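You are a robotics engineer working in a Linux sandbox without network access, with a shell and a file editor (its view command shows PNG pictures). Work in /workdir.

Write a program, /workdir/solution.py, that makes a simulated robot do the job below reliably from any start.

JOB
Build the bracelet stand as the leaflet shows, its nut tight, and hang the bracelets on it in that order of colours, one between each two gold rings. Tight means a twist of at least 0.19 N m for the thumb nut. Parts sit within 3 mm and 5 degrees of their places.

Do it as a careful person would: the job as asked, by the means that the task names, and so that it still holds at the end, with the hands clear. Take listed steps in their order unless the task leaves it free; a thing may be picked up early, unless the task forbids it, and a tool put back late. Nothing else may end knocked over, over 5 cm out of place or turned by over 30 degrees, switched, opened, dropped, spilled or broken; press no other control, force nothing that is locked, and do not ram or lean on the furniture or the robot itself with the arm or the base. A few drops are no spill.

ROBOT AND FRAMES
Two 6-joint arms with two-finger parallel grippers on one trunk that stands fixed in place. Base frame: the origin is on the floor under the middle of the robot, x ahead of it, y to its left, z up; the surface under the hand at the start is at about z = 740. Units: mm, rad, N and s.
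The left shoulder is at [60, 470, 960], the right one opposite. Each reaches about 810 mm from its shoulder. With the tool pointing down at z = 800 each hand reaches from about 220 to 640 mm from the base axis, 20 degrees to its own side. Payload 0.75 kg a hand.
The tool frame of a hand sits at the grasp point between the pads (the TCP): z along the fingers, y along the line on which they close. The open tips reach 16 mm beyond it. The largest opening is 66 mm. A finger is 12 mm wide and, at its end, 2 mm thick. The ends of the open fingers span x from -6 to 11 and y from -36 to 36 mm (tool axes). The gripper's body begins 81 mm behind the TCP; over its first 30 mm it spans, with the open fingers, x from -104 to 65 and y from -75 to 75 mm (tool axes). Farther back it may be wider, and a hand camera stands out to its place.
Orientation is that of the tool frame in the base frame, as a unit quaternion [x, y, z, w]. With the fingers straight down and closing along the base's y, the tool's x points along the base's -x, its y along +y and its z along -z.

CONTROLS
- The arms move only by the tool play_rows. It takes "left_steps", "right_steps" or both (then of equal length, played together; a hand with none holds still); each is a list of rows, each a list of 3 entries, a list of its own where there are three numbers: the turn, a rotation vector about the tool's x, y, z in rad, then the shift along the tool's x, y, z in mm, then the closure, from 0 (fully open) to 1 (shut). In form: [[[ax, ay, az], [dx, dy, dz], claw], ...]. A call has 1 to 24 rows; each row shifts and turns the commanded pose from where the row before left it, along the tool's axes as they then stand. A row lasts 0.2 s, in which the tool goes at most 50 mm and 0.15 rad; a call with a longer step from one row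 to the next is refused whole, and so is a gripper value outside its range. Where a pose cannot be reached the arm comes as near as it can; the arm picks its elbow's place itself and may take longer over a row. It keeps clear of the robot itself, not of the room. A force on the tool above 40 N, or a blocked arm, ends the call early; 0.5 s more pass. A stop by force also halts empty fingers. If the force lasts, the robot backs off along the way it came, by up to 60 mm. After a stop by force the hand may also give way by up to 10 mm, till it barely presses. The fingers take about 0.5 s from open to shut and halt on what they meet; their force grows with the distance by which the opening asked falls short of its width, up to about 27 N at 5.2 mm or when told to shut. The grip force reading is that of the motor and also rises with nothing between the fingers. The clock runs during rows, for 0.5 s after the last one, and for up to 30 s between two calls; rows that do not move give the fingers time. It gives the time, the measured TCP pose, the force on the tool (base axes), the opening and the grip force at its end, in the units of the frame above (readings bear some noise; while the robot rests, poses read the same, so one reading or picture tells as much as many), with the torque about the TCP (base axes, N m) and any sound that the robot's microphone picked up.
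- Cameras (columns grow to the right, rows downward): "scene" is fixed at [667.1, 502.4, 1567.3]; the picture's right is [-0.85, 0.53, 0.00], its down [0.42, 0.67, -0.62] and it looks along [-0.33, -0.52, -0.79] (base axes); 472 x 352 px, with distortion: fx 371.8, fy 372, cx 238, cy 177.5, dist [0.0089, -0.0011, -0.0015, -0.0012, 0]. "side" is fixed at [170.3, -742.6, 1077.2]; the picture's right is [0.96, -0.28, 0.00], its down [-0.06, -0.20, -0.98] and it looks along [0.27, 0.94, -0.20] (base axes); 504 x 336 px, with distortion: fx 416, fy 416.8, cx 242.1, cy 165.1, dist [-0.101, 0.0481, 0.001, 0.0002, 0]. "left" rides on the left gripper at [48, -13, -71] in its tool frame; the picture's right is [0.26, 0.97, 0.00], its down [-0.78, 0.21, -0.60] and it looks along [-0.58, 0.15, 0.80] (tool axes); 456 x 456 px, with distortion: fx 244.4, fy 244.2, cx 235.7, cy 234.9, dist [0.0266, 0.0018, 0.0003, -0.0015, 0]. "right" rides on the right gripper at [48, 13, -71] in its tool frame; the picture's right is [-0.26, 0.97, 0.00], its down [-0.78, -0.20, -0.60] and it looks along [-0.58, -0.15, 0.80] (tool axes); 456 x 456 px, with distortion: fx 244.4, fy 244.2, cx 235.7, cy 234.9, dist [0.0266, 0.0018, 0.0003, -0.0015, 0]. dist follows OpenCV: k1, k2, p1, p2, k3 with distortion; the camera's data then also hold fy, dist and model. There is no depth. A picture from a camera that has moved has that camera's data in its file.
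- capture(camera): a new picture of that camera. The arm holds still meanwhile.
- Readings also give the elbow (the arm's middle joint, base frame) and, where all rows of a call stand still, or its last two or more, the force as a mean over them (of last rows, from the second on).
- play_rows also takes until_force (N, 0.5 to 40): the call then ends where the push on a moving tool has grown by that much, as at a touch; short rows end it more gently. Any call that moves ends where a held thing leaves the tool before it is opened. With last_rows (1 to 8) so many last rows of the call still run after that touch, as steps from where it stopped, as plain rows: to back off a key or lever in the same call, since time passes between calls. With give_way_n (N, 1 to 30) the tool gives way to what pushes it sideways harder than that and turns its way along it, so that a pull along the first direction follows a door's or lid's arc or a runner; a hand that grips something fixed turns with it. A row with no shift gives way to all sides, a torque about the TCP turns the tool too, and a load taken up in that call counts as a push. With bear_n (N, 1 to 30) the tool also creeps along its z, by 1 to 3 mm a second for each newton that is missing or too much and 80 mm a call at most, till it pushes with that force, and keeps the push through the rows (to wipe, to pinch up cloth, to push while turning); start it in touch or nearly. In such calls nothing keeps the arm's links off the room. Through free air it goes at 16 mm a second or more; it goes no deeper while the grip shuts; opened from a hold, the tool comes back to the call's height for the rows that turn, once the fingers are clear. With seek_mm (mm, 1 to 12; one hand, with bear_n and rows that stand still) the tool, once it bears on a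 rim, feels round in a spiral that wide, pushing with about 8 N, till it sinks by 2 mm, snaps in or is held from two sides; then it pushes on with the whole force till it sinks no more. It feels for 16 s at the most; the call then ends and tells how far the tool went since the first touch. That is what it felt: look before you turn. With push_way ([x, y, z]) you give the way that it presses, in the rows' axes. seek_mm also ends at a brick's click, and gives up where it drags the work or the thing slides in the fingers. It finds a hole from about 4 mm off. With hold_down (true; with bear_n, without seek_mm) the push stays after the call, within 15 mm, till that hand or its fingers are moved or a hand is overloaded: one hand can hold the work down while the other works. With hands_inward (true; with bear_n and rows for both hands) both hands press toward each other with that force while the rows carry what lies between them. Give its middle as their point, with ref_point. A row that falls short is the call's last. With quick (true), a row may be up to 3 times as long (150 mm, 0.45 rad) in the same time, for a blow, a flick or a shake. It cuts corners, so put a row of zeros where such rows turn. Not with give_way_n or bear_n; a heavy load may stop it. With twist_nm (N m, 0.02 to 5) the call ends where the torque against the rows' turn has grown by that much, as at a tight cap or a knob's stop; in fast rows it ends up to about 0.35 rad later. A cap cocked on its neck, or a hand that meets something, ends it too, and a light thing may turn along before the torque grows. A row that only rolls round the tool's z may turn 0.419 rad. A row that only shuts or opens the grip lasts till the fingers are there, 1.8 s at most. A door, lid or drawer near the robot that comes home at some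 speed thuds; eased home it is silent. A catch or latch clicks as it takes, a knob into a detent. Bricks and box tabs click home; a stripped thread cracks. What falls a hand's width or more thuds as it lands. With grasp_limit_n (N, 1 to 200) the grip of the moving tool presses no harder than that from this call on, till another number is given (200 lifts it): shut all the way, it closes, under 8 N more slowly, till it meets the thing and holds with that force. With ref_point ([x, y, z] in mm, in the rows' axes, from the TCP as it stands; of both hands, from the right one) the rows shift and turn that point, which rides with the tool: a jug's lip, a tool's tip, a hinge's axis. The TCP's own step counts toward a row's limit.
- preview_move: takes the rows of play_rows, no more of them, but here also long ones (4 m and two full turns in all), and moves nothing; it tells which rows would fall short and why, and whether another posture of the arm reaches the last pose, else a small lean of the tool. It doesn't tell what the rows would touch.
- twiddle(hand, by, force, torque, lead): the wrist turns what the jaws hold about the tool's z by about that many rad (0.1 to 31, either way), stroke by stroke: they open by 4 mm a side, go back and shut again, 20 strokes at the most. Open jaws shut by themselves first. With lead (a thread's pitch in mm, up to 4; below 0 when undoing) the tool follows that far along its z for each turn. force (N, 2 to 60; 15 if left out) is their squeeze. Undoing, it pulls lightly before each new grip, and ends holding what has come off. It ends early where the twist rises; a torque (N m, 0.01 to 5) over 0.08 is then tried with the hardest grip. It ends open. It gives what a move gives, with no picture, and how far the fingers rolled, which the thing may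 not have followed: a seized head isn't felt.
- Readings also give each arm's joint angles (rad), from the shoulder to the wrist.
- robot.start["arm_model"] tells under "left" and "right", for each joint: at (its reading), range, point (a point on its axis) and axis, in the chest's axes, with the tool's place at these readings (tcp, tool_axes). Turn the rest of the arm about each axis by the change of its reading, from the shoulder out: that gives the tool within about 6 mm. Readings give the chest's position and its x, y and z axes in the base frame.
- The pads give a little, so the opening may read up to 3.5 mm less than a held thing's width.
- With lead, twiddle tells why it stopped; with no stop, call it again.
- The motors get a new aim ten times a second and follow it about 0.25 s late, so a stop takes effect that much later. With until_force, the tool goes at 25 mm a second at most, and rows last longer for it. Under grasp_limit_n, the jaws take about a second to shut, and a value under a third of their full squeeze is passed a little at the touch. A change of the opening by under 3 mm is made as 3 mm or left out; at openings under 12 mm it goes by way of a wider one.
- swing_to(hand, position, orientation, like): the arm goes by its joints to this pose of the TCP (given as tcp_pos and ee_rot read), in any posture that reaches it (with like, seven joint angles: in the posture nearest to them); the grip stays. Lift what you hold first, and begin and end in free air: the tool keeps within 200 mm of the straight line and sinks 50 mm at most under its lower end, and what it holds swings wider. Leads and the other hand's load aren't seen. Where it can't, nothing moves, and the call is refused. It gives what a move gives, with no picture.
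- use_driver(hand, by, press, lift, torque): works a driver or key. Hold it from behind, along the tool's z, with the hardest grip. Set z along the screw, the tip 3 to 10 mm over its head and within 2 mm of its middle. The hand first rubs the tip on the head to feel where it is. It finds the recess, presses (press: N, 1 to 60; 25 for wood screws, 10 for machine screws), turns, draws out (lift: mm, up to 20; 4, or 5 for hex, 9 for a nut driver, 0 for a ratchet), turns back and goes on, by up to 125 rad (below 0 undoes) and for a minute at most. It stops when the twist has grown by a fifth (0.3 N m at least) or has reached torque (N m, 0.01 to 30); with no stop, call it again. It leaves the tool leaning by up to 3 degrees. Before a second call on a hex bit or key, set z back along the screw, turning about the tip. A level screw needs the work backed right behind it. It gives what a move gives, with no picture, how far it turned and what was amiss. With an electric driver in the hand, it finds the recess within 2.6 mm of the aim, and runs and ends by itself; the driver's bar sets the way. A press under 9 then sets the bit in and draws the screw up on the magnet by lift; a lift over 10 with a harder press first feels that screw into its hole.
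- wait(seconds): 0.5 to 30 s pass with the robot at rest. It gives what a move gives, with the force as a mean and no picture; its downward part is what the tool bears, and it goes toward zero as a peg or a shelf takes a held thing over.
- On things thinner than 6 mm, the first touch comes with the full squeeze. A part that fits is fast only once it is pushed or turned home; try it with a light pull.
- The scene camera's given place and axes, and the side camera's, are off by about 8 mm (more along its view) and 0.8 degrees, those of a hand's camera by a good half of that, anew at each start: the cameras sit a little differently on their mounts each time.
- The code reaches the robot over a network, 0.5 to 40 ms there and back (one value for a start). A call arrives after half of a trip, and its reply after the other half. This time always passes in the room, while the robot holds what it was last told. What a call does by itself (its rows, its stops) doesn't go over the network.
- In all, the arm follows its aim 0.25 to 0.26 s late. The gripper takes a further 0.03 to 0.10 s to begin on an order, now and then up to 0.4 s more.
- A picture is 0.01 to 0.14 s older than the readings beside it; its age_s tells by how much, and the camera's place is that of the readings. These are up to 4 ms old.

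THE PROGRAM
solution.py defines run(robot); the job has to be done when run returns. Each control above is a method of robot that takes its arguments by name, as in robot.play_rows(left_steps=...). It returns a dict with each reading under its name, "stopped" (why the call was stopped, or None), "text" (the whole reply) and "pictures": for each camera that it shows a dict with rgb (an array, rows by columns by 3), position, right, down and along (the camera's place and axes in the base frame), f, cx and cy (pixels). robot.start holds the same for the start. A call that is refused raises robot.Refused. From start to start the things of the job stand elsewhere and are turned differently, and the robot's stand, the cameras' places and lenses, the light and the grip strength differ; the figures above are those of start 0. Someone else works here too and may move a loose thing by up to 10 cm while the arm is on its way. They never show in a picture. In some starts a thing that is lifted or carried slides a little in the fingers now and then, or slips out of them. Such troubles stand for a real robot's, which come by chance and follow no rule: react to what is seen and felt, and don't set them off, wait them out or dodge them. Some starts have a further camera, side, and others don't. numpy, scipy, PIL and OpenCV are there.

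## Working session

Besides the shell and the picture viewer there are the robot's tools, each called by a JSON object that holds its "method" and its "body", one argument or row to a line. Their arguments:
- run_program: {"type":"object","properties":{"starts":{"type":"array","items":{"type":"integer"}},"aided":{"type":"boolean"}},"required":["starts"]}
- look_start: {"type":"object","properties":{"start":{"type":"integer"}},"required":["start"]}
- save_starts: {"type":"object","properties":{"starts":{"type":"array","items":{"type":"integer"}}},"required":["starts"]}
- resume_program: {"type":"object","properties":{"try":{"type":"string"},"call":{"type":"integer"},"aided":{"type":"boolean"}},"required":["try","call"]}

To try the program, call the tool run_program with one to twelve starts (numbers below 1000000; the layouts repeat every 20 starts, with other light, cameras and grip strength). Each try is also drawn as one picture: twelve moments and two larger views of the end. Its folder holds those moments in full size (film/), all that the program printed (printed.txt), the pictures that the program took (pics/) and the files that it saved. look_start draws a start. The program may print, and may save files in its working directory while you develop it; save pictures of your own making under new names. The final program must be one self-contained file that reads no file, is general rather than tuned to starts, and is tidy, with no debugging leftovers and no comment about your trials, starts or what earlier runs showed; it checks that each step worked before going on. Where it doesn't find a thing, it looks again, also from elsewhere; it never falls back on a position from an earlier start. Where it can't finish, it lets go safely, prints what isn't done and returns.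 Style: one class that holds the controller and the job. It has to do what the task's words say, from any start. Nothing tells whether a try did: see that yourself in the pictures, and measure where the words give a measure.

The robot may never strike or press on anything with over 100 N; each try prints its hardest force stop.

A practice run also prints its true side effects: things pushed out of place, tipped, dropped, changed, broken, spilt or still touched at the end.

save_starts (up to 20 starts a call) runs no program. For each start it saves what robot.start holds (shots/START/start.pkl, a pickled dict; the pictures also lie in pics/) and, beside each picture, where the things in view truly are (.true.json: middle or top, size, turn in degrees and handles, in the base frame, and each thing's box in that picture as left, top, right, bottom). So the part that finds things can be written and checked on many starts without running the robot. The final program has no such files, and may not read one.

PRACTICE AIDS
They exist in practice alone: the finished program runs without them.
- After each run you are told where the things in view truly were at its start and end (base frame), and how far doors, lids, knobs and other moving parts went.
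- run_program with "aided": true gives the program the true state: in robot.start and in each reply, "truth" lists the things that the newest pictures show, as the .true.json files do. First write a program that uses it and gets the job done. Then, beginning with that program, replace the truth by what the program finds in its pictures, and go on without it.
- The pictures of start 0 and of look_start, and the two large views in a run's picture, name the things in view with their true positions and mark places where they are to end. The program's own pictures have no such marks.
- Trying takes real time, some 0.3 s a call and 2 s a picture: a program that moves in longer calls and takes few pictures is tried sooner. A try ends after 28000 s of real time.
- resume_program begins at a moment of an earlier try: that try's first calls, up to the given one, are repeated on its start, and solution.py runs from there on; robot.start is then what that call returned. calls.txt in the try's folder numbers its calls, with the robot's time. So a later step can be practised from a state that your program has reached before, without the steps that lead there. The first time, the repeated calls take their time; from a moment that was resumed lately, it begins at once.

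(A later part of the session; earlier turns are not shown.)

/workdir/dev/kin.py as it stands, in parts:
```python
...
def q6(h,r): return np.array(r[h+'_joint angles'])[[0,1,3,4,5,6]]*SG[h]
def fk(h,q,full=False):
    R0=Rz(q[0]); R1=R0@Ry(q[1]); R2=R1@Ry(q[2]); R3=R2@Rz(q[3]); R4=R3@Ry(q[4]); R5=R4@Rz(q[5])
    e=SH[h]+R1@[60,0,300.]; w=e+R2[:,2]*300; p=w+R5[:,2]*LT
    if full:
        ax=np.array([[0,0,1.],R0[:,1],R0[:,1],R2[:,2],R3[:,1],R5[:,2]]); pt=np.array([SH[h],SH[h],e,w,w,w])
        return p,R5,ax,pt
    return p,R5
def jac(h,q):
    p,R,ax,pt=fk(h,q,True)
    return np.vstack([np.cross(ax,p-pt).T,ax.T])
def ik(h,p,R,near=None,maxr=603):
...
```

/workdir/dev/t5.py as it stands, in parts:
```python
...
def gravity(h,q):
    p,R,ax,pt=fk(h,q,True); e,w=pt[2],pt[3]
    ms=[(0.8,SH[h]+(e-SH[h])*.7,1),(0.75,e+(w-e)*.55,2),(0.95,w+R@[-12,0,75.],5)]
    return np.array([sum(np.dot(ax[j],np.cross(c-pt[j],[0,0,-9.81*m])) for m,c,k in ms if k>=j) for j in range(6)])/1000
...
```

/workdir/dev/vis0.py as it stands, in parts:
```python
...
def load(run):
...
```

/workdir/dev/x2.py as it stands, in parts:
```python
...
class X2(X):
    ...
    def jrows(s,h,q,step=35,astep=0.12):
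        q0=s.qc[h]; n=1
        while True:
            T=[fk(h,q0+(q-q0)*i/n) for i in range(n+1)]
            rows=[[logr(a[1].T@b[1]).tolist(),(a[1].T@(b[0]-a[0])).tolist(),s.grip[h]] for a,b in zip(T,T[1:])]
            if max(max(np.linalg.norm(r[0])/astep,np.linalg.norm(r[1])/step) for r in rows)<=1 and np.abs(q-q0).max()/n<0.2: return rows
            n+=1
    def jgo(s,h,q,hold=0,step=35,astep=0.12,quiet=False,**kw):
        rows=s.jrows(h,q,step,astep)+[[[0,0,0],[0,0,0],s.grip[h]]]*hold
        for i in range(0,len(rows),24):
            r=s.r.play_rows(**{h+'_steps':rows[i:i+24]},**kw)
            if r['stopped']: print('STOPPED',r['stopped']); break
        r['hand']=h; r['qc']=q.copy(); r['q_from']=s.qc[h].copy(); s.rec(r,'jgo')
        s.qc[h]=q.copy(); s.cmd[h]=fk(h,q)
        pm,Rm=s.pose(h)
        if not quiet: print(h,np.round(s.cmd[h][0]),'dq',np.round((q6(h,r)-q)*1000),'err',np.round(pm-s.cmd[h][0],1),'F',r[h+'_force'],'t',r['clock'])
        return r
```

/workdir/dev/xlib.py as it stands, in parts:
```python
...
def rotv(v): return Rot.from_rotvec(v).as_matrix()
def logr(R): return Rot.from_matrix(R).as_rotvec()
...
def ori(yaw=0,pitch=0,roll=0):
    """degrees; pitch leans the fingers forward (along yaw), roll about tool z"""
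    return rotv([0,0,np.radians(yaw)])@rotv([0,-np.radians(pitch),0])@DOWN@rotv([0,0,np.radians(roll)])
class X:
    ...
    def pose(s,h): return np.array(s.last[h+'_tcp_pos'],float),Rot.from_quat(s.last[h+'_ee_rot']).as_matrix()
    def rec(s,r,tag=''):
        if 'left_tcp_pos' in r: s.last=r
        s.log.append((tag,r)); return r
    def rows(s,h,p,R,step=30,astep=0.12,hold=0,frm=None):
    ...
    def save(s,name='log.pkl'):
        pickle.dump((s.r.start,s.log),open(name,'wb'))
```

```bash
cd /workdir; cut -c1-135 runs/005_start3/printed.txt | sed 's/  */ /g' | head -100
```

```text
right [ 300. -330. 1100.] dq [ 9. 6. -6. 9. 5. 13.] err [-2. 3.8 0.2] F [2.7, 2.3, 2.7] t 1.7
arrive dq [ -3 -6 -10 -16 5 13] q-q0 [ -3 -6 -10 -16 5 13] p-p0 [-1. -2. 5.6] F [-0.8, -2.3, 2.0] [0.06, 0.07, 0.05] t 4.3
wait dq [ -3 -6 -10 -13 3 11] q-q0 [ -3 -6 -10 -13 3 11] p-p0 [-0.8 -1.9 5.6] F [-0.4, -0.8, 1.3] [0.05, 0.04, 0.09] t 5.8
wait dq [ -3 -6 -10 -13 3 11] q-q0 [ -3 -6 -10 -13 3 11] p-p0 [-0.8 -1.9 5.6] F [0.3, -0.6, 1.4] [0.07, 0.05, 0.1] t 7.3
wait dq [ -3 -6 -10 -13 3 11] q-q0 [ -3 -6 -10 -13 3 11] p-p0 [-0.8 -1.9 5.6] F [0.3, -0.9, 1.7] [0.03, 0.07, 0.11] t 8.8
j0 5 dq [-5 -4 -6 3 3 -5] q-q0 [ 0 -4 -6 3 3 -5] p-p0 [ 0.9 -0.2 5.2] F [-1.7, 0.8, 1.0] [0.03, 0.0, 0.04] t 9.6
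j0 10 dq [ 1 -4 -5 -2 -2 2] q-q0 [11 -4 -5 -2 -2 2] p-p0 [4.4 3.4 4.4] F [0.4, -1.6, 1.4] [0.13, -0.04, 0.08] t 10.3
j0 15 dq [-4 -4 -5 -4 5 2] q-q0 [11 -4 -5 -4 5 2] p-p0 [4.2 4.7 3.6] F [-0.9, 0.9, 0.6] [-0.05, -0.05, -0.07] t 11.0
j0 20 dq [-1 -4 -5 -8 5 7] q-q0 [19 -4 -5 -8 5 7] p-p0 [7.4 8.2 3.4] F [-1.4, -0.1, 1.2] [0.12, 0.0, 0.06] t 11.7
j0 15 dq [ 3 -4 -5 -8 7 7] q-q0 [18 -4 -5 -8 7 7] p-p0 [7.2 8.2 3.3] F [-2.1, 3.3, 0.8] [-0.08, -0.06, -0.07] t 12.4
j0 10 dq [ 6 -4 -5 -9 5 7] q-q0 [16 -4 -5 -9 5 7] p-p0 [6.5 7. 3.3] F [-2.1, 2.3, 1.4] [0.09, -0.03, 0.07] t 13.1
j0 5 dq [ 2 -4 -5 -4 5 2] q-q0 [ 7 -4 -5 -4 5 2] p-p0 [3.1 3.5 3.5] F [-1.1, 0.9, 1.2] [-0.09, -0.04, -0.07] t 13.8
j0 0 dq [ 7 -4 -5 -4 1 2] q-q0 [ 7 -4 -5 -4 1 2] p-p0 [3. 2.7 3.9] F [-0.3, 1.1, 1.8] [0.13, 0.0, 0.08] t 14.6
j0 -5 dq [ 2 -4 -5 1 3 -3] q-q0 [-3 -4 -5 1 3 -3] p-p0 [-0.7 -1. 4. ] F [-1.1, 2.5, 0.3] [-0.07, 0.02, -0.09] t 15.3
j0 -10 dq [ 5 -4 -5 -6 5 6] q-q0 [-5 -4 -5 -6 5 6] p-p0 [-2.2 -2. 3.4] F [-1.6, 3.3, -0.2] [-0.04, -0.05, -0.12] t 16.0
j0 -15 dq [ 3 -4 -5 -6 5 4] q-q0 [-12 -4 -5 -6 5 4] p-p0 [-4.4 -4.5 3.6] F [0.0, 1.3, 1.1] [0.07, 0.04, 0.09] t 16.7
j0 -20 dq [ 3 -4 -5 -1 5 -1] q-q0 [-17 -4 -5 -1 5 -1] p-p0 [-6.7 -6.9 3.8] F [-0.2, 1.7, 1.4] [-0.1, 0.02, -0.06] t 17.4
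j0 -25 dq [ 1 -4 -5 -4 7 4] q-q0 [-24 -4 -5 -4 7 4] p-p0 [-10.1 -9.6 3.5] F [-2.2, 2.5, 0.5] [0.09, 0.0, 0.1] t 18.3
j0 -30 dq [ 2 -4 -5 -9 5 6] q-q0 [-28 -4 -5 -9 5 6] p-p0 [-11.7 -10.8 3.1] F [-2.4, 3.2, 0.9] [-0.05, 0.01, -0.04] t 19.0
j0 -25 dq [-1 -4 -5 -9 3 6] q-q0 [-26 -4 -5 -9 3 6] p-p0 [-11.6 -10.9 3.2] F [-1.6, 0.8, 0.2] [0.1, -0.02, 0.07] t 19.7
j0 -20 dq [-2 -4 -5 -8 3 6] q-q0 [-22 -4 -5 -8 3 6] p-p0 [-9.6 -9.5 3.3] F [0.4, 0.1, 1.7] [0.05, 0.05, 0.12] t 20.4
j0 -15 dq [-4 -4 -5 -1 3 -1] q-q0 [-19 -4 -5 -1 3 -1] p-p0 [-7.5 -7.8 3.8] F [-0.6, 1.3, 0.9] [-0.14, 0.05, -0.04] t 21.1
j0 -10 dq [-4 -4 -5 -1 3 -1] q-q0 [-14 -4 -5 -1 3 -1] p-p0 [-5.2 -5.4 3.9] F [-0.6, 0.5, 1.9] [0.03, 0.05, 0.07] t 21.9
j0 -5 dq [ 0 -4 -5 -1 1 -1] q-q0 [-5 -4 -5 -1 1 -1] p-p0 [-1.8 -2.9 4. ] F [-0.5, 1.4, 2.4] [0.05, 0.03, 0.05] t 22.6
j0 0 dq [-2 -4 -5 -8 1 6] q-q0 [-2 -4 -5 -8 1 6] p-p0 [-1. -1.2 3.4] F [-1.2, 0.5, 0.4] [-0.01, -0.06, -0.05] t 23.3
j0 5 dq [-7 -4 -5 -2 5 -1] q-q0 [-2 -4 -5 -2 5 -1] p-p0 [ 0.2 -0.1 3.7] F [-1.3, 2.5, 1.1] [-0.13, 0.01, -0.09] t 24.0
j0 10 dq [-5 -4 -5 -2 5 -1] q-q0 [ 5 -4 -5 -2 5 -1] p-p0 [3.1 3.1 3.8] F [0.3, -0.8, 1.7] [0.06, 0.0, 0.08] t 24.7
j0 0 dq [ 2 -4 -5 1 5 -1] q-q0 [ 2 -4 -5 1 5 -1] p-p0 [0.9 1.1 3.6] F [-1.6, 2.9, 1.4] [-0.06, 0.03, -0.04] t 25.4
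j1 5 dq [ 0 -7 -5 -9 -2 9] q-q0 [ 0 -2 -5 -9 -2 9] p-p0 [ 0. -0.6 2.6] F [-1.8, 1.4, 0.0] [0.01, 0.0, -0.08] t 26.2
j1 10 dq [ 0 -9 -5 -4 3 2] q-q0 [ 0 1 -5 -4 3 2] p-p0 [0.6 0.2 0.4] F [-0.7, 0.7, 2.3] [0.0, 0.04, 0.03] t 26.9
j1 15 dq [ 0 -7 -5 -1 3 0] q-q0 [ 0 8 -5 -1 3 0] p-p0 [ 0.6 0.3 -3.6] F [-0.8, 2.1, 1.5] [-0.1, 0.04, -0.03] t 27.6
j1 20 dq [ 0 -5 -5 3 3 -7] q-q0 [ 0 15 -5 3 3 -7] p-p0 [ 1.1 0.5 -7.1] F [-1.2, 2.0, 1.6] [-0.07, -0.05, -0.09] t 28.4
j1 15 dq [ 0 0 -5 -6 7 4] q-q0 [ 0 15 -5 -6 7 4] p-p0 [ 0.5 1.2 -8.1] F [-1.9, 3.0, -1.0] [-0.05, -0.03, -0.11] t 29.1
j1 10 dq [ 0 5 -5 -8 1 7] q-q0 [ 0 15 -5 -8 1 7] p-p0 [ 0.3 0.4 -7.9] F [1.2, -1.3, -0.5] [0.08, -0.02, 0.06] t 29.8
j1 5 dq [ 0 10 -5 -8 1 6] q-q0 [ 0 15 -5 -8 1 6] p-p0 [ 0.4 0.4 -7.9] F [1.4, -1.7, -0.1] [0.0, 0.07, 0.04] t 30.5
j1 0 dq [ 0 15 -5 -6 1 4] q-q0 [ 0 15 -5 -6 1 4] p-p0 [ 0.5 0.4 -7.7] F [2.0, -1.9, -1.9] [-0.08, -0.04, -0.09] t 31.2
j1 -5 dq [ 0 20 -5 -11 8 13] q-q0 [ 0 15 -5 -11 8 13] p-p0 [ 0.2 1.3 -8.4] F [-1.0, 0.1, -3.3] [-0.06, -0.01, -0.08] t 3
j1 -10 dq [ 0 25 -6 -18 8 14] q-q0 [ 0 15 -6 -18 8 14] p-p0 [ 0. 0.6 -7.6] F [1.0, 1.2, -3.3] [-0.06, -0.03, -0.11] t 32
j1 -15 dq [ 0 23 -8 -15 8 9] q-q0 [ 0 8 -8 -15 8 9] p-p0 [ 0.6 0.8 -3.8] F [2.2, -5.2, -2.2] [0.04, 0.12, 0.07] t 33.3
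j1 -20 dq [ 0 23 -8 -16 8 13] q-q0 [ 0 3 -8 -16 8 13] p-p0 [ 0.2 0.7 -0.4] F [3.4, -4.9, -2.7] [0.02, 0.01, 0.04] t 34.1
j1 -25 dq [ 0 25 -8 -15 7 13] q-q0 [ 0 0 -8 -15 7 13] p-p0 [0.5 0.7 2.1] F [2.3, -3.4, -2.0] [0.04, -0.01, 0.05] t 34.8
j1 -30 dq [ 0 21 -5 -2 5 -3] q-q0 [ 0 -9 -5 -2 5 -3] p-p0 [0.8 0.9 7.1] F [3.2, -4.6, -1.8] [0.07, -0.03, 0.06] t 35.7
j1 -25 dq [ 0 16 -5 -1 1 -5] q-q0 [ 0 -9 -5 -1 1 -5] p-p0 [0.8 0.4 7.4] F [2.1, -3.3, -0.1] [0.04, 0.08, 0.12] t 36.5
j1 -20 dq [ 0 11 -5 -6 0 4] q-q0 [ 0 -9 -5 -6 0 4] p-p0 [ 0.6 -0.3 7.4] F [3.1, -4.1, -1.7] [0.12, 0.02, 0.09] t 37.2
j1 -15 dq [ 0 6 -5 -4 1 4] q-q0 [ 0 -9 -5 -4 1 4] p-p0 [0.6 0.1 7.1] F [0.2, 0.2, -0.7] [-0.08, -0.07, -0.08] t 38.0
j1 -10 dq [ 0 1 -5 -9 1 6] q-q0 [ 0 -9 -5 -9 1 6] p-p0 [0.1 0.1 6.7] F [0.7, 1.2, 1.5] [0.02, 0.04, 0.11] t 38.7
j1 -5 dq [ 0 -4 -5 -4 1 2] q-q0 [ 0 -9 -5 -4 1 2] p-p0 [0.5 0.3 7.1] F [-0.7, 0.8, 1.9] [-0.07, 0.01, -0.03] t 39.4
j1 0 dq [ 0 -4 -5 -4 3 0] q-q0 [ 0 -4 -5 -4 3 0] p-p0 [0.7 0.6 3.9] F [-1.8, 3.8, 0.6] [-0.06, -0.03, -0.11] t 40.1
j1 5 dq [ 0 -7 -5 -2 3 2] q-q0 [ 0 -2 -5 -2 3 2] p-p0 [0.6 0.5 2.4] F [-1.8, 1.2, 0.4] [0.11, -0.01, 0.06] t 40.9
j1 10 dq [ 0 -7 -5 -1 1 -1] q-q0 [ 0 3 -5 -1 1 -1] p-p0 [ 0.8 0.4 -0.9] F [-2.0, 3.3, 0.3] [-0.06, -0.04, -0.12] t 41.6
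j1 0 dq [ 0 5 -5 -2 5 -5] q-q0 [ 0 5 -5 -2 5 -5] p-p0 [ 0.6 0.9 -1.3] F [1.0, -1.3, 0.2] [0.02, 0.05, 0.07] t 42.3
j2 5 dq [ 0 5 -10 -2 5 2] q-q0 [ 0 5 -5 -2 5 2] p-p0 [ 0.6 0.7 -1.4] F [1.6, -0.8, -0.8] [0.05, -0.03, -0.01] t 43.0
j2 10 dq [ 0 5 -9 1 3 -3] q-q0 [ 0 5 1 1 3 -3] p-p0 [ 0. 1.9 -3.5] F [2.7, -1.9, 0.7] [0.06, 0.08, 0.13] t 43.7
j2 15 dq [ 0 5 -4 13 -2 -15] q-q0 [ 0 5 11 13 -2 -15] p-p0 [-0.5 2.7 -6.1] F [2.5, -2.7, 1.0] [0.08, 0.1, 0.12] t 44.5
j2 20 dq [ 0 5 -9 -6 7 2] q-q0 [ 0 5 11 -6 7 2] p-p0 [-1.9 3.9 -7.9] F [0.7, 0.2, -0.5] [-0.13, 0.05, -0.08] t 45.2
j2 15 dq [ 0 5 -4 -6 1 2] q-q0 [ 0 5 11 -6 1 2] p-p0 [-2. 3.2 -7.6] F [2.2, -2.5, 0.1] [0.04, 0.04, 0.09] t 45.9
j2 10 dq [ 0 5 1 -13 1 14] q-q0 [ 0 5 11 -13 1 14] p-p0 [-2.4 2.9 -8.2] F [-1.2, 1.8, -1.2] [-0.05, -0.04, -0.1] t 46
j2 5 dq [ 0 5 3 -9 1 9] q-q0 [ 0 5 8 -9 1 9] p-p0 [-1.7 2.5 -6.6] F [-2.5, 2.5, -1.5] [-0.02, -0.03, -0.06] t 47.3
j2 0 dq [ 0 5 4 -9 1 9] q-q0 [ 0 5 4 -9 1 9] p-p0 [-1.1 1.7 -5.1] F [-1.4, 2.5, -1.0] [-0.08, 0.03, -0.05] t 48.0
j2 -5 dq [ 0 5 4 -9 1 9] q-q0 [ 0 5 -1 -9 1 9] p-p0 [-0.7 0.9 -3.5] F [-2.4, 3.1, -0.7] [-0.09, -0.03, -0.08] t 48.7
j2 -10 dq [ 0 5 2 -9 3 9] q-q0 [ 0 5 -8 -9 3 9] p-p0 [ 0.9 -0.2 -0.1] F [-2.0, 2.8, -1.9] [-0.09, -0.04, -0.1] t 49.4
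j2 -15 dq [ 0 5 3 -6 5 4] q-q0 [ 0 5 -12 -6 5 4] p-p0 [ 1.4 -0.6 1. ] F [-1.4, 2.5, -1.5] [-0.11, -0.01, -0.05] t 50.1
j2 -20 dq [ 0 5 -2 -6 7 6] q-q0 [ 0 5 -22 -6 7 6] p-p0 [ 3. -2.2 5. ] F [-0.9, 1.9, -0.4] [0.05, 0.01, 0.06] t 50.8
j2 -25 dq [ 0 5 3 -6 3 7] q-q0 [ 0 5 -22 -6 3 7] p-p0 [ 3.1 -2.9 5.6] F [-2.1, 3.3, -1.4] [-0.07, -0.04, -0.12] t 51.5
j2 -30 dq [ 0 5 1 -4 7 4] q-q0 [ 0 5 -29 -4 7 4] p-p0 [ 4.3 -3.9 8.6] F [-2.2, 3.8, -1.3] [-0.1, -0.02, -0.11] t 52.3
j2 -25 dq [ 0 5 -4 5 7 -5] q-q0 [ 0 5 -29 5 7 -5] p-p0 [ 4.7 -3.8 9.3] F [0.1, -2.4, -0.3] [0.07, 0.05, 0.09] t 53.0
j2 -20 dq [ 0 5 -9 -4 3 2] q-q0 [ 0 5 -29 -4 3 2] p-p0 [ 4.1 -4.7 8.8] F [1.4, -2.2, 1.1] [0.12, 0.0, 0.07] t 53.7
j2 -15 dq [ 0 5 -9 3 1 -5] q-q0 [ 0 5 -24 3 1 -5] p-p0 [ 3.7 -3.8 6.9] F [1.1, -1.7, 0.5] [-0.11, -0.01, -0.07] t 54.4
j2 -10 dq [ 0 5 -12 3 7 -5] q-q0 [ 0 5 -22 3 7 -5] p-p0 [ 3.3 -2.3 5.8] F [1.1, -1.1, 0.7] [-0.07, -0.05, -0.12] t 55
j2 -5 dq [ 0 5 -10 5 7 -7] q-q0 [ 0 5 -15 5 7 -7] p-p0 [ 2.4 -1.1 3. ] F [1.7, -2.7, 0.1] [0.06, 0.0, 0.1] t 55.9
j2 0 dq [ 0 5 -8 3 1 -5] q-q0 [ 0 5 -8 3 1 -5] p-p0 [ 1.1 -0.9 0.5] F [2.5, -2.4, 1.4] [-0.08, 0.01, -0.07] t 56.6
j2 5 dq [ 0 5 -8 -4 3 11] q-q0 [ 0 5 -3 -4 3 11] p-p0 [ 0. 0.3 -2.1] F [0.7, -1.0, 0.1] [-0.01, -0.07, 0.0] t 57.3
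j2 10 dq [ 0 5 -6 -4 1 7] q-q0 [ 0 5 4 -4 1 7] p-p0 [-1. 1.6 -4.8] F [2.9, -4.5, 0.2] [0.08, 0.13, 0.15] t 58.0
j2 -0 dq [ 0 5 2 -11 3 14] q-q0 [ 0 5 2 -11 3 14] p-p0 [-1.1 1.3 -4.4] F [-2.9, 3.0, -1.2] [-0.09, -0.04, -0.09] t 5
j3 10 dq [ 0 5 1 -9 3 6] q-q0 [0 5 1 1 3 6] p-p0 [ 0. 1.1 -3.1] F [-1.6, 2.5, -0.7] [-0.12, 0.04, -0.03] t 59.5
j3 20 dq [ 0 5 1 -3 0 4] q-q0 [ 0 5 1 17 0 4] p-p0 [ 0.8 0.9 -1.9] F [0.1, -1.5, -0.2] [0.04, 0.1, 0.13] t 60.1
j3 30 dq [ 0 5 1 -13 5 7] q-q0 [ 0 5 1 17 5 7] p-p0 [ 0.9 1.9 -2.1] F [-1.2, 1.9, -1.6] [-0.12, -0.03, -0.1] t 60.9
j3 40 dq [ 0 5 1 -13 5 7] q-q0 [ 0 5 1 27 5 7] p-p0 [ 1.9 1.7 -1.2] F [0.2, 0.0, -0.9] [0.09, 0.05, 0.09] t 61.6
j3 30 dq [0 5 1 1 1 2] q-q0 [ 0 5 1 31 1 2] p-p0 [ 2.1 1.3 -0.8] F [-0.5, 1.0, -0.9] [-0.01, -0.02, -0.05] t 62.5
j3 20 dq [0 5 1 2 1 4] q-q0 [ 0 5 1 22 1 4] p-p0 [ 1.1 1.1 -1.4] F [1.4, -1.7, -0.2] [0.12, -0.03, 0.07] t 63.2
j3 10 dq [ 0 5 1 7 0 -7] q-q0 [ 0 5 1 17 0 -7] p-p0 [ 0.8 0.7 -1.6] F [0.2, -0.1, -1.0] [-0.06, -0.03, -0.09] t 63.9
j3 0 dq [ 0 5 1 -8 1 9] q-q0 [ 0 5 1 -8 1 9] p-p0 [-0.7 0.8 -3.6] F [-1.1, 0.8, -1.9] [0.0, -0.01, -0.04] t 64.6
j3 -10 dq [ 0 5 1 -3 5 4] q-q0 [ 0 5 1 -13 5 4] p-p0 [-1.1 1.2 -4.1] F [-0.8, 2.3, -1.0] [-0.02, -0.05, -0.08] t 65.3
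j3 -20 dq [0 5 1 2 3 2] q-q0 [ 0 5 1 -18 3 2] p-p0 [-1.8 1. -4.5] F [-0.9, 0.6, -0.9] [0.12, -0.05, 0.07] t 66.0
j3 -30 dq [0 5 1 3 3 2] q-q0 [ 0 5 1 -27 3 2] p-p0 [-2.2 0.7 -5.1] F [0.0, -0.2, -1.8] [0.11, -0.02, 0.03] t 66.8
j3 -40 dq [ 0 5 1 8 0 -3] q-q0 [ 0 5 1 -32 0 -3] p-p0 [-2.6 0. -5.3] F [0.2, -1.9, -0.2] [0.1, -0.01, 0.06] t 67.5
j3 -50 dq [ 0 5 1 -5 0 9] q-q0 [ 0 5 1 -55 0 9] p-p0 [-4.2 -0.5 -6.8] F [-1.3, 1.2, -0.7] [-0.07, -0.06, -0.1] t 68.2
j3 -60 dq [0 5 1 4 0 0] q-q0 [ 0 5 1 -56 0 0] p-p0 [-4.3 -0.4 -7. ] F [-2.4, 1.7, -0.8] [-0.04, -0.08, -0.1] t 68.9
j3 -50 dq [ 0 5 1 -1 3 0] q-q0 [ 0 5 1 -51 3 0] p-p0 [-4. 0.2 -6.9] F [-0.3, 1.1, -0.3] [-0.16, 0.01, -0.06] t 69.6
j3 -40 dq [ 0 5 1 -11 3 11] q-q0 [ 0 5 1 -51 3 11] p-p0 [-4. 0.4 -7. ] F [-1.9, 3.1, -1.3] [-0.04, -0.02, -0.05] t 7
j3 -30 dq [ 0 5 1 -2 3 -5] q-q0 [ 0 5 1 -32 3 -5] p-p0 [-2.7 0.6 -5.5] F [-0.3, 0.7, -0.3] [-0.05, 0.03, 0.02] t 71.0
j3 -20 dq [ 0 5 1 -12 3 7] q-q0 [ 0 5 1 -32 3 7] p-p0 [-2.7 0.6 -5.6] F [-2.0, 1.4, -1.4] [0.08, -0.04, 0.01] t 71.
j3 -10 dq [ 0 5 1 -10 0 7] q-q0 [ 0 5 1 -20 0 7] p-p0 [-1.8 0.3 -4.5] F [-0.6, -0.6, 0.7] [0.09, 0.08, 0.1] t 72.4
j3 0 dq [ 0 5 1 -1 0 -8] q-q0 [ 0 5 1 -1 0 -8] p-p0 [-0.3 0.4 -3. ] F [-1.0, 1.7, -0.5] [-0.04, 0.02, 0.0] t 73.1
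j3 10 dq [ 0 5 1 -7 1 2] q-q0 [0 5 1 3 1 2] p-p0 [ 0. 0.8 -2.9] F [-1.9, 3.1, -0.5] [-0.12, 0.03, -0.04] t 73.8
j3 20 dq [ 0 5 1 2 1 -1] q-q0 [ 0 5 1 22 1 -1] p-p0 [ 1.2 1.2 -1.3] F [0.3, 0.4, -0.4] [0.05, -0.03, 0.01] t 74.7
j3 0 dq [ 0 5 1 -8 3 2] q-q0 [ 0 5 1 -8 3 2] p-p0 [-0.9 1. -3.6] F [-0.9, 3.0, -0.9] [-0.05, 0.02, -0.02] t 75.5
j4 10 dq [ 0 5 1 -1 -7 2] q-q0 [ 0 5 1 -1 3 2] p-p0 [-0.4 1.1 -3.2] F [-0.9, 0.2, -0.6] [-0.14, 0.01, -0.04] t 76.3
j4 20 dq [ 0 5 1 -4 -7 7] q-q0 [ 0 5 1 -4 13 7] p-p0 [-0.5 3.2 -4. ] F [-1.0, 1.0, -0.5] [-0.06, -0.07, -0.11] t 77.0
j4 30 dq [ 0 5 1 -8 -4 9] q-q0 [ 0 5 1 -8 26 9] p-p0 [-0.4 5.2 -4.9] F [-0.1, 1.0, -0.5] [-0.13, 0.0, -0.09] t 77.9
```

```bash
cd /workdir && cat > dev/e3.py <<'E'
def run(robot):
    x=X2(robot); h='left'
    def show(r,tag):
        q=q6(h,r); pm,Rm=x.pose(h); J=jac(h,q); J[:3]/=1000
        print(tag,np.round((q-q0)*1000).astype(int),np.round(pm-p0,1),'tau',np.round(J.T@np.r_[r[h+'_force'],r[h+'_moment']],2),r['clock'])
    x.jgo('right',ik('right',[300,-330,1100],ori(0,10),x.qc['right']))
    q0=ik(h,[440,60,900],ori(-40,30),x.qc[h]); p0,R0=fk(h,q0); print(q0)
    r=x.jgo(h,q0,quiet=True); show(r,'arrive')
    Z=[[0,0,0],[0,0,0],0]
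    def play(rows,tag,**kw): show(x.rec(robot.play_rows(left_steps=rows,**kw)),tag)
    for i in range(4): play([Z],'zero')
    for i in range(3): play([Z]*5,'zero5')
    for i in range(6): play([[[0,0,0],[0,0.01,0],0]],'tiny')
    for i in range(6): play([[[0,0,0],[0,0.01,0],0]]+[Z]*4,'tiny+4')
    for i in range(8): play([[[0,0,0],[0,0.5,0],0]]+[Z]*2,'half')
    play([[[0,0,0],[0,-4.12,0],0]]+[Z]*2,'back')
    d=R0.T@[-8,8,12]
    for i in range(6): play([[[0,0,0],d.tolist(),0],Z]+[[[0,0,0],(-d/3).tolist(),0]]*3+[Z]*2,'rep3')
    for i in range(6): play([[[0,0,0],d.tolist(),0],Z]+[[[0,0,0],(-d/15).tolist(),0]]*15+[Z]*2,'rep15')
    print(robot.preview_move(left_steps=[[[0,0,0],[0,0,10],0]])['text'])
    print(robot.preview_move(left_steps=[[[0,0,0],[0,0,400],0]])['text'])
    x.save()
E
cat dev/kin.py dev/xlib.py dev/x2.py dev/e3.py > solution.py
```

```text
(no output)
```

{"method": "run_program", "body": {
  "starts": [3],
  "aided": true
}}

```text
start 3: the program ran to its end; ended at 72 s after 44 calls; force stops 0; side effects: none; picture: runs/006_start3/film.png
truly, at the start (base frame, mm): square post middle [538.0, -175.0, 846.0], turned -90.0 degrees; square sleeve middle [521.0, 312.0, 760.0], turned 178.0 degrees; velvet bar middle [330.0, 35.0, 780.0], turned -90.0 degrees; bead bracelet middle [427.0, 230.0, 792.0], turned -172.0 degrees; bead bracelet middle [427.0, -210.0, 792.0], turned -172.0 degrees; bead bracelet middle [427.0, -110.0, 792.0], turned -172.0 degrees; bead bracelet middle [427.0, 280.0, 792.0], turned -172.0 degrees; bead bracelet middle [427.0, 180.0, 792.0], turned -172.0 degrees; bead bracelet middle [427.0, -160.0, 792.0], turned -172.0 degrees; thumb nut middle [535.0, 260.0, 760.0], turned 90.0 degrees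; bracelet board middle [435.0, 35.0, 761.0], turned -90.0 degrees; marble foot middle [495.0, 35.0, 765.0], turned -90.0 degrees; bracelet stand leaflet middle [712.0, -48.0, 873.0], turned -84.0 degrees
truly, at the end (base frame, mm): square post middle [538.0, -175.0, 846.0], turned -90.0 degrees; square sleeve middle [521.0, 312.0, 760.0], turned 178.0 degrees; velvet bar middle [330.0, 35.0, 780.0], turned -90.0 degrees; bead bracelet middle [427.0, 230.0, 792.0], turned -172.0 degrees; bead bracelet middle [427.0, -210.0, 792.0], turned -172.0 degrees; bead bracelet middle [427.0, -110.0, 792.0], turned -172.0 degrees; bead bracelet middle [427.0, 280.0, 792.0], turned -172.0 degrees; bead bracelet middle [427.0, 180.0, 792.0], turned -172.0 degrees; bead bracelet middle [427.0, -160.0, 792.0], turned -172.0 degrees; thumb nut middle [535.0, 260.0, 760.0], turned 90.0 degrees; marble foot middle [495.0, 35.0, 765.0], turned -90.0 degrees; bracelet board middle [435.0, 35.0, 761.0], turned -90.0 degrees; bracelet stand leaflet middle [712.0, -48.0, 873.0], turned -84.0 degrees
1  2 -1] [-0.2 -1.6  4.4] tau [ 0.29 -1.   -1.1   0.12 -0.37  0.01] 18.7
tiny+4 [-2 -4 -5 -1  2 -1] [-0.2 -1.6  4.4] tau [-0.6  -1.07 -1.23 -0.02 -0.47  0.07] 20.2
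tiny+4 [-2 -4 -5 -1  2 -1] [-0.2 -1.6  4.4] tau [-0.44 -1.28 -1.16  0.02 -0.35  0.06] 21.7
tiny+4 [-2 -4 -5 -1  2 -1] [-0.2 -1.6  4.4] tau [-0.31 -1.07 -1.2   0.06 -0.44  0.07] 23.2
tiny+4 [-2 -4 -5 -1  2 -1] [-0.2 -1.5  4.4] tau [-0.45 -0.57 -0.51 -0.1  -0.11 -0.03] 24.7
half [-2 -4 -5 -1  2 -1] [-0.2 -1.5  4.4] tau [-0.2  -0.85 -0.98  0.05 -0.36  0.04] 25.8
half [-2 -4 -5 -3  2 -1] [-0.2 -1.5  4.4] tau [-0.1  -1.08 -0.67  0.05 -0.14  0.04] 26.9
half [-2 -4 -5 -3  2 -1] [-0.2 -1.5  4.4] tau [-0.11 -0.86 -0.4   0.04 -0.01  0.04] 28.1
half [ 0 -4 -5 -5  2  4] [ 0.7 -0.6  4.6] tau [ 0.66 -0.66 -0.18  0.14  0.12 -0.02] 29.2
half [ 4 -4 -5 -6  2  8] [1.4 0.2 4.2] tau [-0.34 -0.91 -0.6   0.   -0.1   0.02] 30.3
half [ 4 -4 -5 -6  2  8] [1.4 0.2 4.2] tau [-0.56 -0.6  -0.37 -0.07 -0.02  0.03] 31.4
half [ 4 -4 -5 -6  2  8] [1.4 0.2 4.2] tau [-0.25 -0.82 -0.61  0.04 -0.13  0.03] 32.5
half [ 5 -4 -5 -8  2 11] [2.5 1.1 4.3] tau [-0.42 -0.92 -0.66  0.03 -0.14  0.07] 33.6
back [ 4 -4 -5 -6  2  4] [1.5 0.2 4.5] tau [-0.34 -1.52 -0.96 -0.07 -0.22 -0.03] 34.7
rep3 [ 0 -6  4 -6  5  3] [-1.5  2.   1.9] tau [-0.21 -0.12  1.53 -0.12  1.06 -0.03] 36.6
rep3 [ 0 -6  2 -6  7  3] [-1.3  1.7  2.3] tau [ 0.33 -0.02  1.44  0.02  0.98 -0.02] 38.5
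rep3 [ 0 -8  2 -6  7  3] [-1.3  2.2  2.5] tau [0.3  0.07 1.64 0.02 1.09 0.01] 40.4
rep3 [ 0 -8  4 -6  7  3] [-1.4  2.3  2.6] tau [ 0.37  0.1   1.64  0.02  1.11 -0.01] 42.3
rep3 [ 0 -6  1 -6  7  3] [-1.   1.8  2.5] tau [ 0.62  0.03  1.72  0.05  1.15 -0.01] 44.2
rep3 [  0 -10   4  -6   9   3] [-1.6  2.4  3.1] tau [ 0.27  0.04  1.57 -0.04  1.04 -0.04] 46.1
rep15 [ 0 -4  1 -6  9  3] [-0.8  1.4  2.2] tau [ 0.56 -0.07  1.3   0.04  0.9  -0.04] 50.5
rep15 [ 0 -3 -6 -6 11  3] [0.4 0.3 2.8] tau [-0.53  0.38  1.68 -0.16  0.95  0.01] 54.8
rep15 [ 0  1 -8 -5 12  3] [-0.  -0.4  2.3] tau [ 0.29  0.36  2.   -0.05  1.23 -0.04] 59.1
rep15 [  0   4 -15  -5  14   1] [ 0.8 -1.1  2. ] tau [ 0.06  0.18  1.74 -0.04  1.08  0.01] 63.4
rep15 [  0   6 -15  -5  12   1] [ 0.8 -1.3  0.9] tau [ 0.92 -0.11  1.45  0.11  1.04 -0.04] 67.7
rep15 [ -2  11 -26  -5  18   1] [ 1.7 -3.   1.6] tau [-0.24 -0.24  1.66 -0.15  1.19 -0.03] 72.0
every row is in reach
left hand would fall short: row 1 (row 1: joint 2 at its end (1 is at the shoulder); short by 181.0 mm and 0.0 rad; no clear posture reaches the last pose from here)
```

```bash
cd /workdir; cat runs/006_start3/printed.txt | sed 's/  */ /g' | head -24
```

```text
right [ 300. -330. 1100.] dq [11. 7. -6. 5. 7. 15.] err [-1.9 3.8 -0.4] F [2.7, 2.4, 2.6] t 1.7
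[-0.85047803 0.46708654 1.54383604 0.13167329 0.61619564 -0.23985443]
arrive [-2 -4 -8 -1 5 -6] [-0.1 -1.7 5.2] tau [-1.11 -1.01 -1.07 -0.17 -0.37 0.02] 4.0
zero [-2 -4 -5 -1 2 -1] [-0.2 -1.6 4.5] tau [-0.45 -1.13 -1.12 0.01 -0.36 0.05] 4.8
zero [-2 -4 -5 -1 2 -1] [-0.2 -1.6 4.5] tau [-0.19 -0.58 -0.6 0.01 -0.15 0.01] 5.5
zero [-2 -4 -5 -1 2 -1] [-0.2 -1.6 4.5] tau [-0.3 -0.93 -0.98 0.02 -0.33 0.02] 6.2
zero [-2 -4 -5 -1 2 -1] [-0.2 -1.6 4.5] tau [-0.09 -1.22 -1.1 0.02 -0.31 -0.01] 6.9
zero5 [-2 -4 -5 -1 2 -1] [-0.2 -1.6 4.5] tau [ 0.12 -1.49 -1.36 0.11 -0.41 0.02] 8.4
zero5 [-2 -4 -5 -1 2 -1] [-0.2 -1.6 4.5] tau [ 0.07 -0.54 -0.71 0.09 -0.25 0.03] 9.9
zero5 [-2 -4 -5 -1 2 -1] [-0.2 -1.6 4.5] tau [-0.14 -0.95 -0.91 0.09 -0.27 0.08] 11.4
tiny [-2 -4 -5 -1 2 -1] [-0.2 -1.6 4.5] tau [ 0.2 -0.96 -1. 0.12 -0.3 0.03] 12.1
tiny [-2 -4 -5 -1 2 -1] [-0.2 -1.6 4.5] tau [-0. -1.01 -1.06 0.07 -0.36 0.02] 12.8
tiny [-2 -4 -5 -1 2 -1] [-0.2 -1.6 4.5] tau [-0.3 -0.57 -0.58 0.01 -0.17 0.04] 13.5
tiny [-2 -4 -5 -1 2 -1] [-0.2 -1.6 4.5] tau [-0.42 -1.19 -1.03 0. -0.27 0.04] 14.2
tiny [-2 -4 -5 -1 2 -1] [-0.2 -1.6 4.5] tau [-0.18 -0.93 -0.85 0.07 -0.23 0.05] 14.9
tiny [-2 -4 -5 -1 2 -1] [-0.2 -1.6 4.5] tau [-0.27 -1.54 -1.31 0.05 -0.39 0.05] 15.7
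tiny+4 [-2 -4 -5 -1 2 -1] [-0.2 -1.6 4.4] tau [-0.58 -1.16 -1.23 0. -0.43 0.05] 17.2
tiny+4 [-2 -4 -5 -1 2 -1] [-0.2 -1.6 4.4] tau [ 0.29 -1. -1.1 0.12 -0.37 0.01] 18.7
tiny+4 [-2 -4 -5 -1 2 -1] [-0.2 -1.6 4.4] tau [-0.6 -1.07 -1.23 -0.02 -0.47 0.07] 20.2
tiny+4 [-2 -4 -5 -1 2 -1] [-0.2 -1.6 4.4] tau [-0.44 -1.28 -1.16 0.02 -0.35 0.06] 21.7
tiny+4 [-2 -4 -5 -1 2 -1] [-0.2 -1.6 4.4] tau [-0.31 -1.07 -1.2 0.06 -0.44 0.07] 23.2
tiny+4 [-2 -4 -5 -1 2 -1] [-0.2 -1.5 4.4] tau [-0.45 -0.57 -0.51 -0.1 -0.11 -0.03] 24.7
half [-2 -4 -5 -1 2 -1] [-0.2 -1.5 4.4] tau [-0.2 -0.85 -0.98 0.05 -0.36 0.04] 25.8
half [-2 -4 -5 -3 2 -1] [-0.2 -1.5 4.4] tau [-0.1 -1.08 -0.67 0.05 -0.14 0.04] 26.9
```

```bash
cd /workdir && cat > dev/e3.py <<'E'
def run(robot):
    x=X2(robot); h='left'
    def show(r,tag):
        q=q6(h,r); pm,Rm=x.pose(h); J=jac(h,q); J[:3]/=1000
        print(tag,np.round((q-q0)*1000).astype(int),np.round(R0.T@(pm-p0),1),np.round(logr(R0.T@Rm)*1000),r['clock'])
    x.jgo('right',ik('right',[300,-330,1100],ori(0,10),x.qc['right']))
    q0=ik(h,[440,60,900],ori(-40,30),x.qc[h]); p0,R0=fk(h,q0)
    r=x.jgo(h,q0,quiet=True); show(r,'arrive')
    Z=[[0,0,0],[0,0,0],0]
    def play(rows,tag,n=1,**kw):
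        for i in range(n): r=x.rec(robot.play_rows(left_steps=rows,**kw))
        show(r,tag)
    play([[[0,0,0],[0,0.04,0],0]]*24,'0.04 x240 = 9.6',10)
    play([[[0,0,0],[0,-0.16,0],0]]*24,'-0.16 x120 = -19.2',5)
    play([[[0,0,0],[0,0.96,0],0]]*10,'+9.6')
    play([[[0,0,0.0004],[0,0,0],0]]*24,'0.0004 x120 = 48',5)
    play([[[0,0,-0.0016],[0,0,0],0]]*20,'-0.0016 x60 = -96',3)
    play([[[0,0,0.004],[0,0,0],0]]*12,'+48')
    d=np.array([-3,0,-15.])
    for i in range(4): play([[[0,0,0],d.tolist(),0],Z]+[[[0,0,0],(-d/15).tolist(),0]]*15+[Z]*2,'rep15 round',2)
    for i in range(4): play([[[0,0,0],d.tolist(),0],Z]+[[[0,0,0],(-d/3).tolist(),0]]*3+[Z]*2,'rep3 round',2)
    for i in range(10): play([[[0,0,0],(d*(-1)**i).tolist(),0]],'single')
    for i in range(10): play([[[0.02*(-1)**i,0,0],[0,0,0],0]],'single rot')
    x.save()
E
cat dev/kin.py dev/xlib.py dev/x2.py dev/e3.py > solution.py
```

```text
(no output)
```

{"method": "run_program", "body": {
  "starts": [3],
  "aided": true
}}

```text
start 3: the program ran to its end; ended at 193 s after 63 calls; force stops 0; side effects: none; picture: runs/007_start3/film.png
truly, at the start (base frame, mm): square post middle [538.0, -175.0, 846.0], turned -90.0 degrees; square sleeve middle [521.0, 312.0, 760.0], turned 178.0 degrees; velvet bar middle [330.0, 35.0, 780.0], turned -90.0 degrees; bead bracelet middle [427.0, 230.0, 792.0], turned -172.0 degrees; bead bracelet middle [427.0, -210.0, 792.0], turned -172.0 degrees; bead bracelet middle [427.0, -110.0, 792.0], turned -172.0 degrees; bead bracelet middle [427.0, 280.0, 792.0], turned -172.0 degrees; bead bracelet middle [427.0, 180.0, 792.0], turned -172.0 degrees; bead bracelet middle [427.0, -160.0, 792.0], turned -172.0 degrees; thumb nut middle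 [535.0, 260.0, 760.0], turned 90.0 degrees; bracelet board middle [435.0, 35.0, 761.0], turned -90.0 degrees; marble foot middle [495.0, 35.0, 765.0], turned -90.0 degrees; bracelet stand leaflet middle [712.0, -48.0, 873.0], turned -84.0 degrees
truly, at the end (base frame, mm): square post middle [538.0, -175.0, 846.0], turned -90.0 degrees; square sleeve middle [521.0, 312.0, 760.0], turned 178.0 degrees; velvet bar middle [330.0, 35.0, 780.0], turned -90.0 degrees; bead bracelet middle [427.0, 230.0, 792.0], turned -172.0 degrees; bead bracelet middle [427.0, -210.0, 792.0], turned -172.0 degrees; bead bracelet middle [427.0, -110.0, 792.0], turned -172.0 degrees; bead bracelet middle [427.0, 280.0, 792.0], turned -172.0 degrees; bead bracelet middle [427.0, 180.0, 792.0], turned -172.0 degrees; bead bracelet middle [427.0, -160.0, 792.0], turned -172.0 degrees; thumb nut middle [535.0, 260.0, 760.0], turned 90.0 degrees; marble foot middle [495.0, 35.0, 765.0], turned -90.0 degrees; bracelet board middle [435.0, 35.0, 761.0], turned -90.0 degrees; bracelet stand leaflet middle [712.0, -48.0, 873.0], turned -84.0 degrees
= -19.2 [-47   6 -17  36  16 -72] [  0.2 -22.1  -2.4] [ 1. -3. -5.] 83.7
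+9.6 [-33   8 -17  23  12 -48] [ -0.9 -15.7  -1.2] [ 0. -2. -1.] 86.2
0.0004 x120 = 48 [-31   8 -15  25  12  -4] [ -0.5 -14.6  -0.7] [-0.  0. 44.] 112.7
-0.0016 x60 = -96 [-31   8 -15  25  12 -95] [ -0.6 -14.4  -0.9] [ -1.   0. -51.] 126.2
+48 [-31   8 -15  22  12 -50] [ -0.5 -15.   -1. ] [ 1. -0. -6.] 129.2
rep15 round [-31  -1 -10  15  16 -41] [  0.4 -15.3  -3.4] [ 5.  2. -4.] 137.8
rep15 round [-31  -1 -10  15  16 -43] [  0.5 -15.1  -3.5] [ 5.  0. -4.] 146.4
rep15 round [-31   1 -10  15  12 -41] [  0.1 -15.1  -2.9] [ 5.  1. -2.] 155.0
rep15 round [-31   1 -10  15  16 -41] [  0.9 -15.1  -2.8] [ 6.  2. -2.] 163.6
rep3 round [-31   1 -10  16  12 -43] [ -0.3 -15.   -3.2] [ 4. -1. -4.] 167.4
rep3 round [-31   1 -10  16  14 -43] [  0.6 -15.1  -2.9] [ 5.  0. -4.] 171.3
rep3 round [-31   1 -10  15  12 -41] [  0. -15.  -3.] [ 5.  1. -2.] 175.1
rep3 round [-31   2 -10  16  16 -43] [  0.8 -14.6  -2.6] [ 5.  3. -5.] 178.9
single [-31  -1 -10  16  37 -43] [  3.7 -13.5  -4.3] [-2. 20. -5.] 179.6
single [-31   2 -10  15  14 -43] [  0.4 -14.9  -2.4] [ 3.  3. -4.] 180.3
single [-31  -4 -10  15  35 -43] [  2.2 -13.9  -5.4] [-2. 16. -7.] 181.1
single [-31   1 -10  16  12 -43] [ -0.4 -15.   -3.1] [ 4. -1. -4.] 181.8
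single [-31  -1 -10  15  33 -43] [  3.  -13.7  -3.9] [-0. 18. -5.] 182.5
single [-31   2 -10  15  14 -43] [  0.5 -15.   -2.5] [ 5.  0. -4.] 183.2
single [-31  -1 -10  15  35 -43] [  3.4 -13.8  -3.8] [-2. 20. -5.] 183.9
single [-31   1 -10  15  16 -43] [  0.  -15.   -3.3] [ 5.  0. -4.] 184.6
single [-31  -3 -10  16  37 -43] [  3.2 -13.6  -4.8] [ 0. 20. -5.] 185.3
single [-31  -1 -10  16  12 -43] [ -0.9 -15.   -3.8] [ 5. -4. -4.] 186.0
single rot [-24  -1 -10 -12   4 -13] [ -2.1 -15.1  -3.5] [20. -7. -1.] 186.7
single rot [-24   1 -10  15   7 -36] [ -1.5 -12.1  -2.6] [ 4. -6. -4.] 187.4
single rot [-24   1 -10  -8   4 -17] [ -1.5 -14.8  -2.5] [16. -5. -3.] 188.1
single rot [-26   1 -10  22   9 -46] [ -1.4 -12.3  -2.5] [ 2. -5. -7.] 188.8
single rot [-26   1 -10  -6   5 -18] [ -1.3 -15.2  -2.7] [17. -3. -1.] 189.6
single rot [-26   2 -10  20  12 -44] [ -0.1 -12.4  -2. ] [-1.  0. -7.] 190.3
single rot [-24   2 -10 -17   7 -13] [  0.  -15.2  -2.1] [20.  1. -6.] 191.0
single rot [-28   2 -10  18   5 -44] [ -1.4 -13.1  -2. ] [ 3. -6. -8.] 191.7
single rot [-26   2 -10  -8   4 -18] [ -1.1 -15.8  -1.9] [18. -4. -5.] 192.5
single rot [-26   2 -10  15  12 -38] [  0.1 -12.8  -1.9] [ 2. -1. -3.] 193.2
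```

```bash
cd /workdir; cat runs/007_start3/printed.txt | sed 's/  */ /g' | head -12
```

```text
right [ 300. -330. 1100.] dq [11. 7. -6. 5. 7. 15.] err [-1.9 3.8 -0.4] F [2.7, 2.4, 2.6] t 1.7
arrive [-2 -4 -8 -1 5 -6] [-3.5 -1.4 -4. ] [ 1. -7. -7.] 4.0
0.04 x240 = 9.6 [-2 -4 -5 -1 2 -1] [-2.8 -1.3 -3.4] [ 2. -7. -3.] 57.1
-0.16 x120 = -19.2 [-47 6 -17 36 16 -72] [ 0.2 -22.1 -2.4] [ 1. -3. -5.] 83.7
+9.6 [-33 8 -17 23 12 -48] [ -0.9 -15.7 -1.2] [ 0. -2. -1.] 86.2
0.0004 x120 = 48 [-31 8 -15 25 12 -4] [ -0.5 -14.6 -0.7] [-0. 0. 44.] 112.7
-0.0016 x60 = -96 [-31 8 -15 25 12 -95] [ -0.6 -14.4 -0.9] [ -1. 0. -51.] 126.2
+48 [-31 8 -15 22 12 -50] [ -0.5 -15. -1. ] [ 1. -0. -6.] 129.2
rep15 round [-31 -1 -10 15 16 -41] [ 0.4 -15.3 -3.4] [ 5. 2. -4.] 137.8
rep15 round [-31 -1 -10 15 16 -43] [ 0.5 -15.1 -3.5] [ 5. 0. -4.] 146.4
rep15 round [-31 1 -10 15 12 -41] [ 0.1 -15.1 -2.9] [ 5. 1. -2.] 155.0
rep15 round [-31 1 -10 15 16 -41] [ 0.9 -15.1 -2.8] [ 6. 2. -2.] 163.6
```

```bash
cd /workdir && python3 - <<'E'
s=open('dev/x2.py').read()
s=s.replace("""if max(max(np.linalg.norm(r[0])/astep,np.linalg.norm(r[1])/step) for r in rows)<=1 and np.abs(q-q0).max()/n<0.2: return rows
""","""if max(max(np.linalg.norm(r[0])/astep,np.linalg.norm(r[1])/step) for r in rows)<=1 and np.abs(q-q0).max()/n<0.2:
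                p,R=s.cmd[h]; rows=[]
                for pb,Rb in T[1:]:
                    w=np.round(logr(R.T@Rb),4); d=np.round(R.T@(pb-p),1); p=p+R@d; R=R@rotv(w); rows.append([w.tolist(),d.tolist(),s.grip[h]])
                s.cmd[h]=(p,R); return rows
""").replace("s.qc[h]=q.copy(); s.cmd[h]=fk(h,q)","s.qc[h]=q.copy()")
open('dev/x2.py','w').write(s)
E
cat > dev/e3.py <<'E'
def run(robot):
    x=X2(robot); rng=np.random.default_rng(1)
    x.jgo('right',ik('right',[300,-330,1100],ori(0,10),x.qc['right']),quiet=True)
    x.jgo('left',ik('left',[300,330,1100],ori(0,10),x.qc['left']),quiet=True)
    for h,poses in (('left',[([440,60,900],ori(-40,30)),([400,250,900],ori(0,10)),([480,40,940],ori(-30,55)),([300,330,1100],ori(0,10))]),('right',[([420,-40,900],ori(40,35)),([380,-200,920],ori(0,10)),([470,0,980],ori(0,75)),([300,-330,1100],ori(0,10))])):
        for p,R in poses:
            q0=ik(h,p,R,x.qc[h])
            x.jgo(h,q0,hold=2,quiet=True)
            for i in range(25):
                x.jgo(h,q0+rng.normal(size=6)*[.012,.02,.015,.02,.02,.02],hold=2,quiet=True,step=rng.choice([3,35]))
    x.save()
E
cat dev/kin.py dev/xlib.py dev/x2.py dev/e3.py > solution.py
cat > dev/t7.py <<'E'
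import sys
exec(open('t5.py').read().split("D,P=")[0]); exec("def gravity"+open('t5.py').read().split("def gravity")[1].split("NOM=")[0])
for run in sys.argv[1:]:
  st,log=pickle.load(open(f'../runs/{run}/log.pkl','rb'))
  for h in ('left','right'):
    L=[r for t,r in log if t=='jgo' and r['hand']==h]
    Q=np.array([q6(h,r) for r in L]); C=np.array([r['qc'] for r in L]); G=np.array([gravity(h,q) for q in Q])
    TA=np.array([(jac(h,q)*np.array([.001]*3+[1]*3)[:,None]).T@np.r_[r[h+'_force'],r[h+'_moment']] for q,r in zip(Q,L)])
    for j in range(6):
        def pred(x):
            c=C[1:,j]+x[0]+x[1]*G[1:,j]; d=x[2]+x[3]*abs(G[1:,j]); return np.clip(Q[:-1,j],c-d,c+d)
        s=least_squares(lambda x:(pred(x)-Q[1:,j])*1000,[0,0,.004,0],x_scale=.001,loss='soft_l1')
        A=np.c_[(Q-C)[:,j],G[:,j],np.ones(len(Q))]; k=np.linalg.lstsq(A,TA[:,j],rcond=None)[0]
        print(run,h,j,'off,sag/Nm,dead,dead/Nm',np.round(s.x*1000,2),'rms',np.round(np.std(s.fun),2),'g',np.round([G[:,j].min(),G[:,j].max()],2),'K',np.round(k,2),'tau rms',np.round(np.std(A@k-TA[:,j]),2))
E
```

```text
(no output)
```

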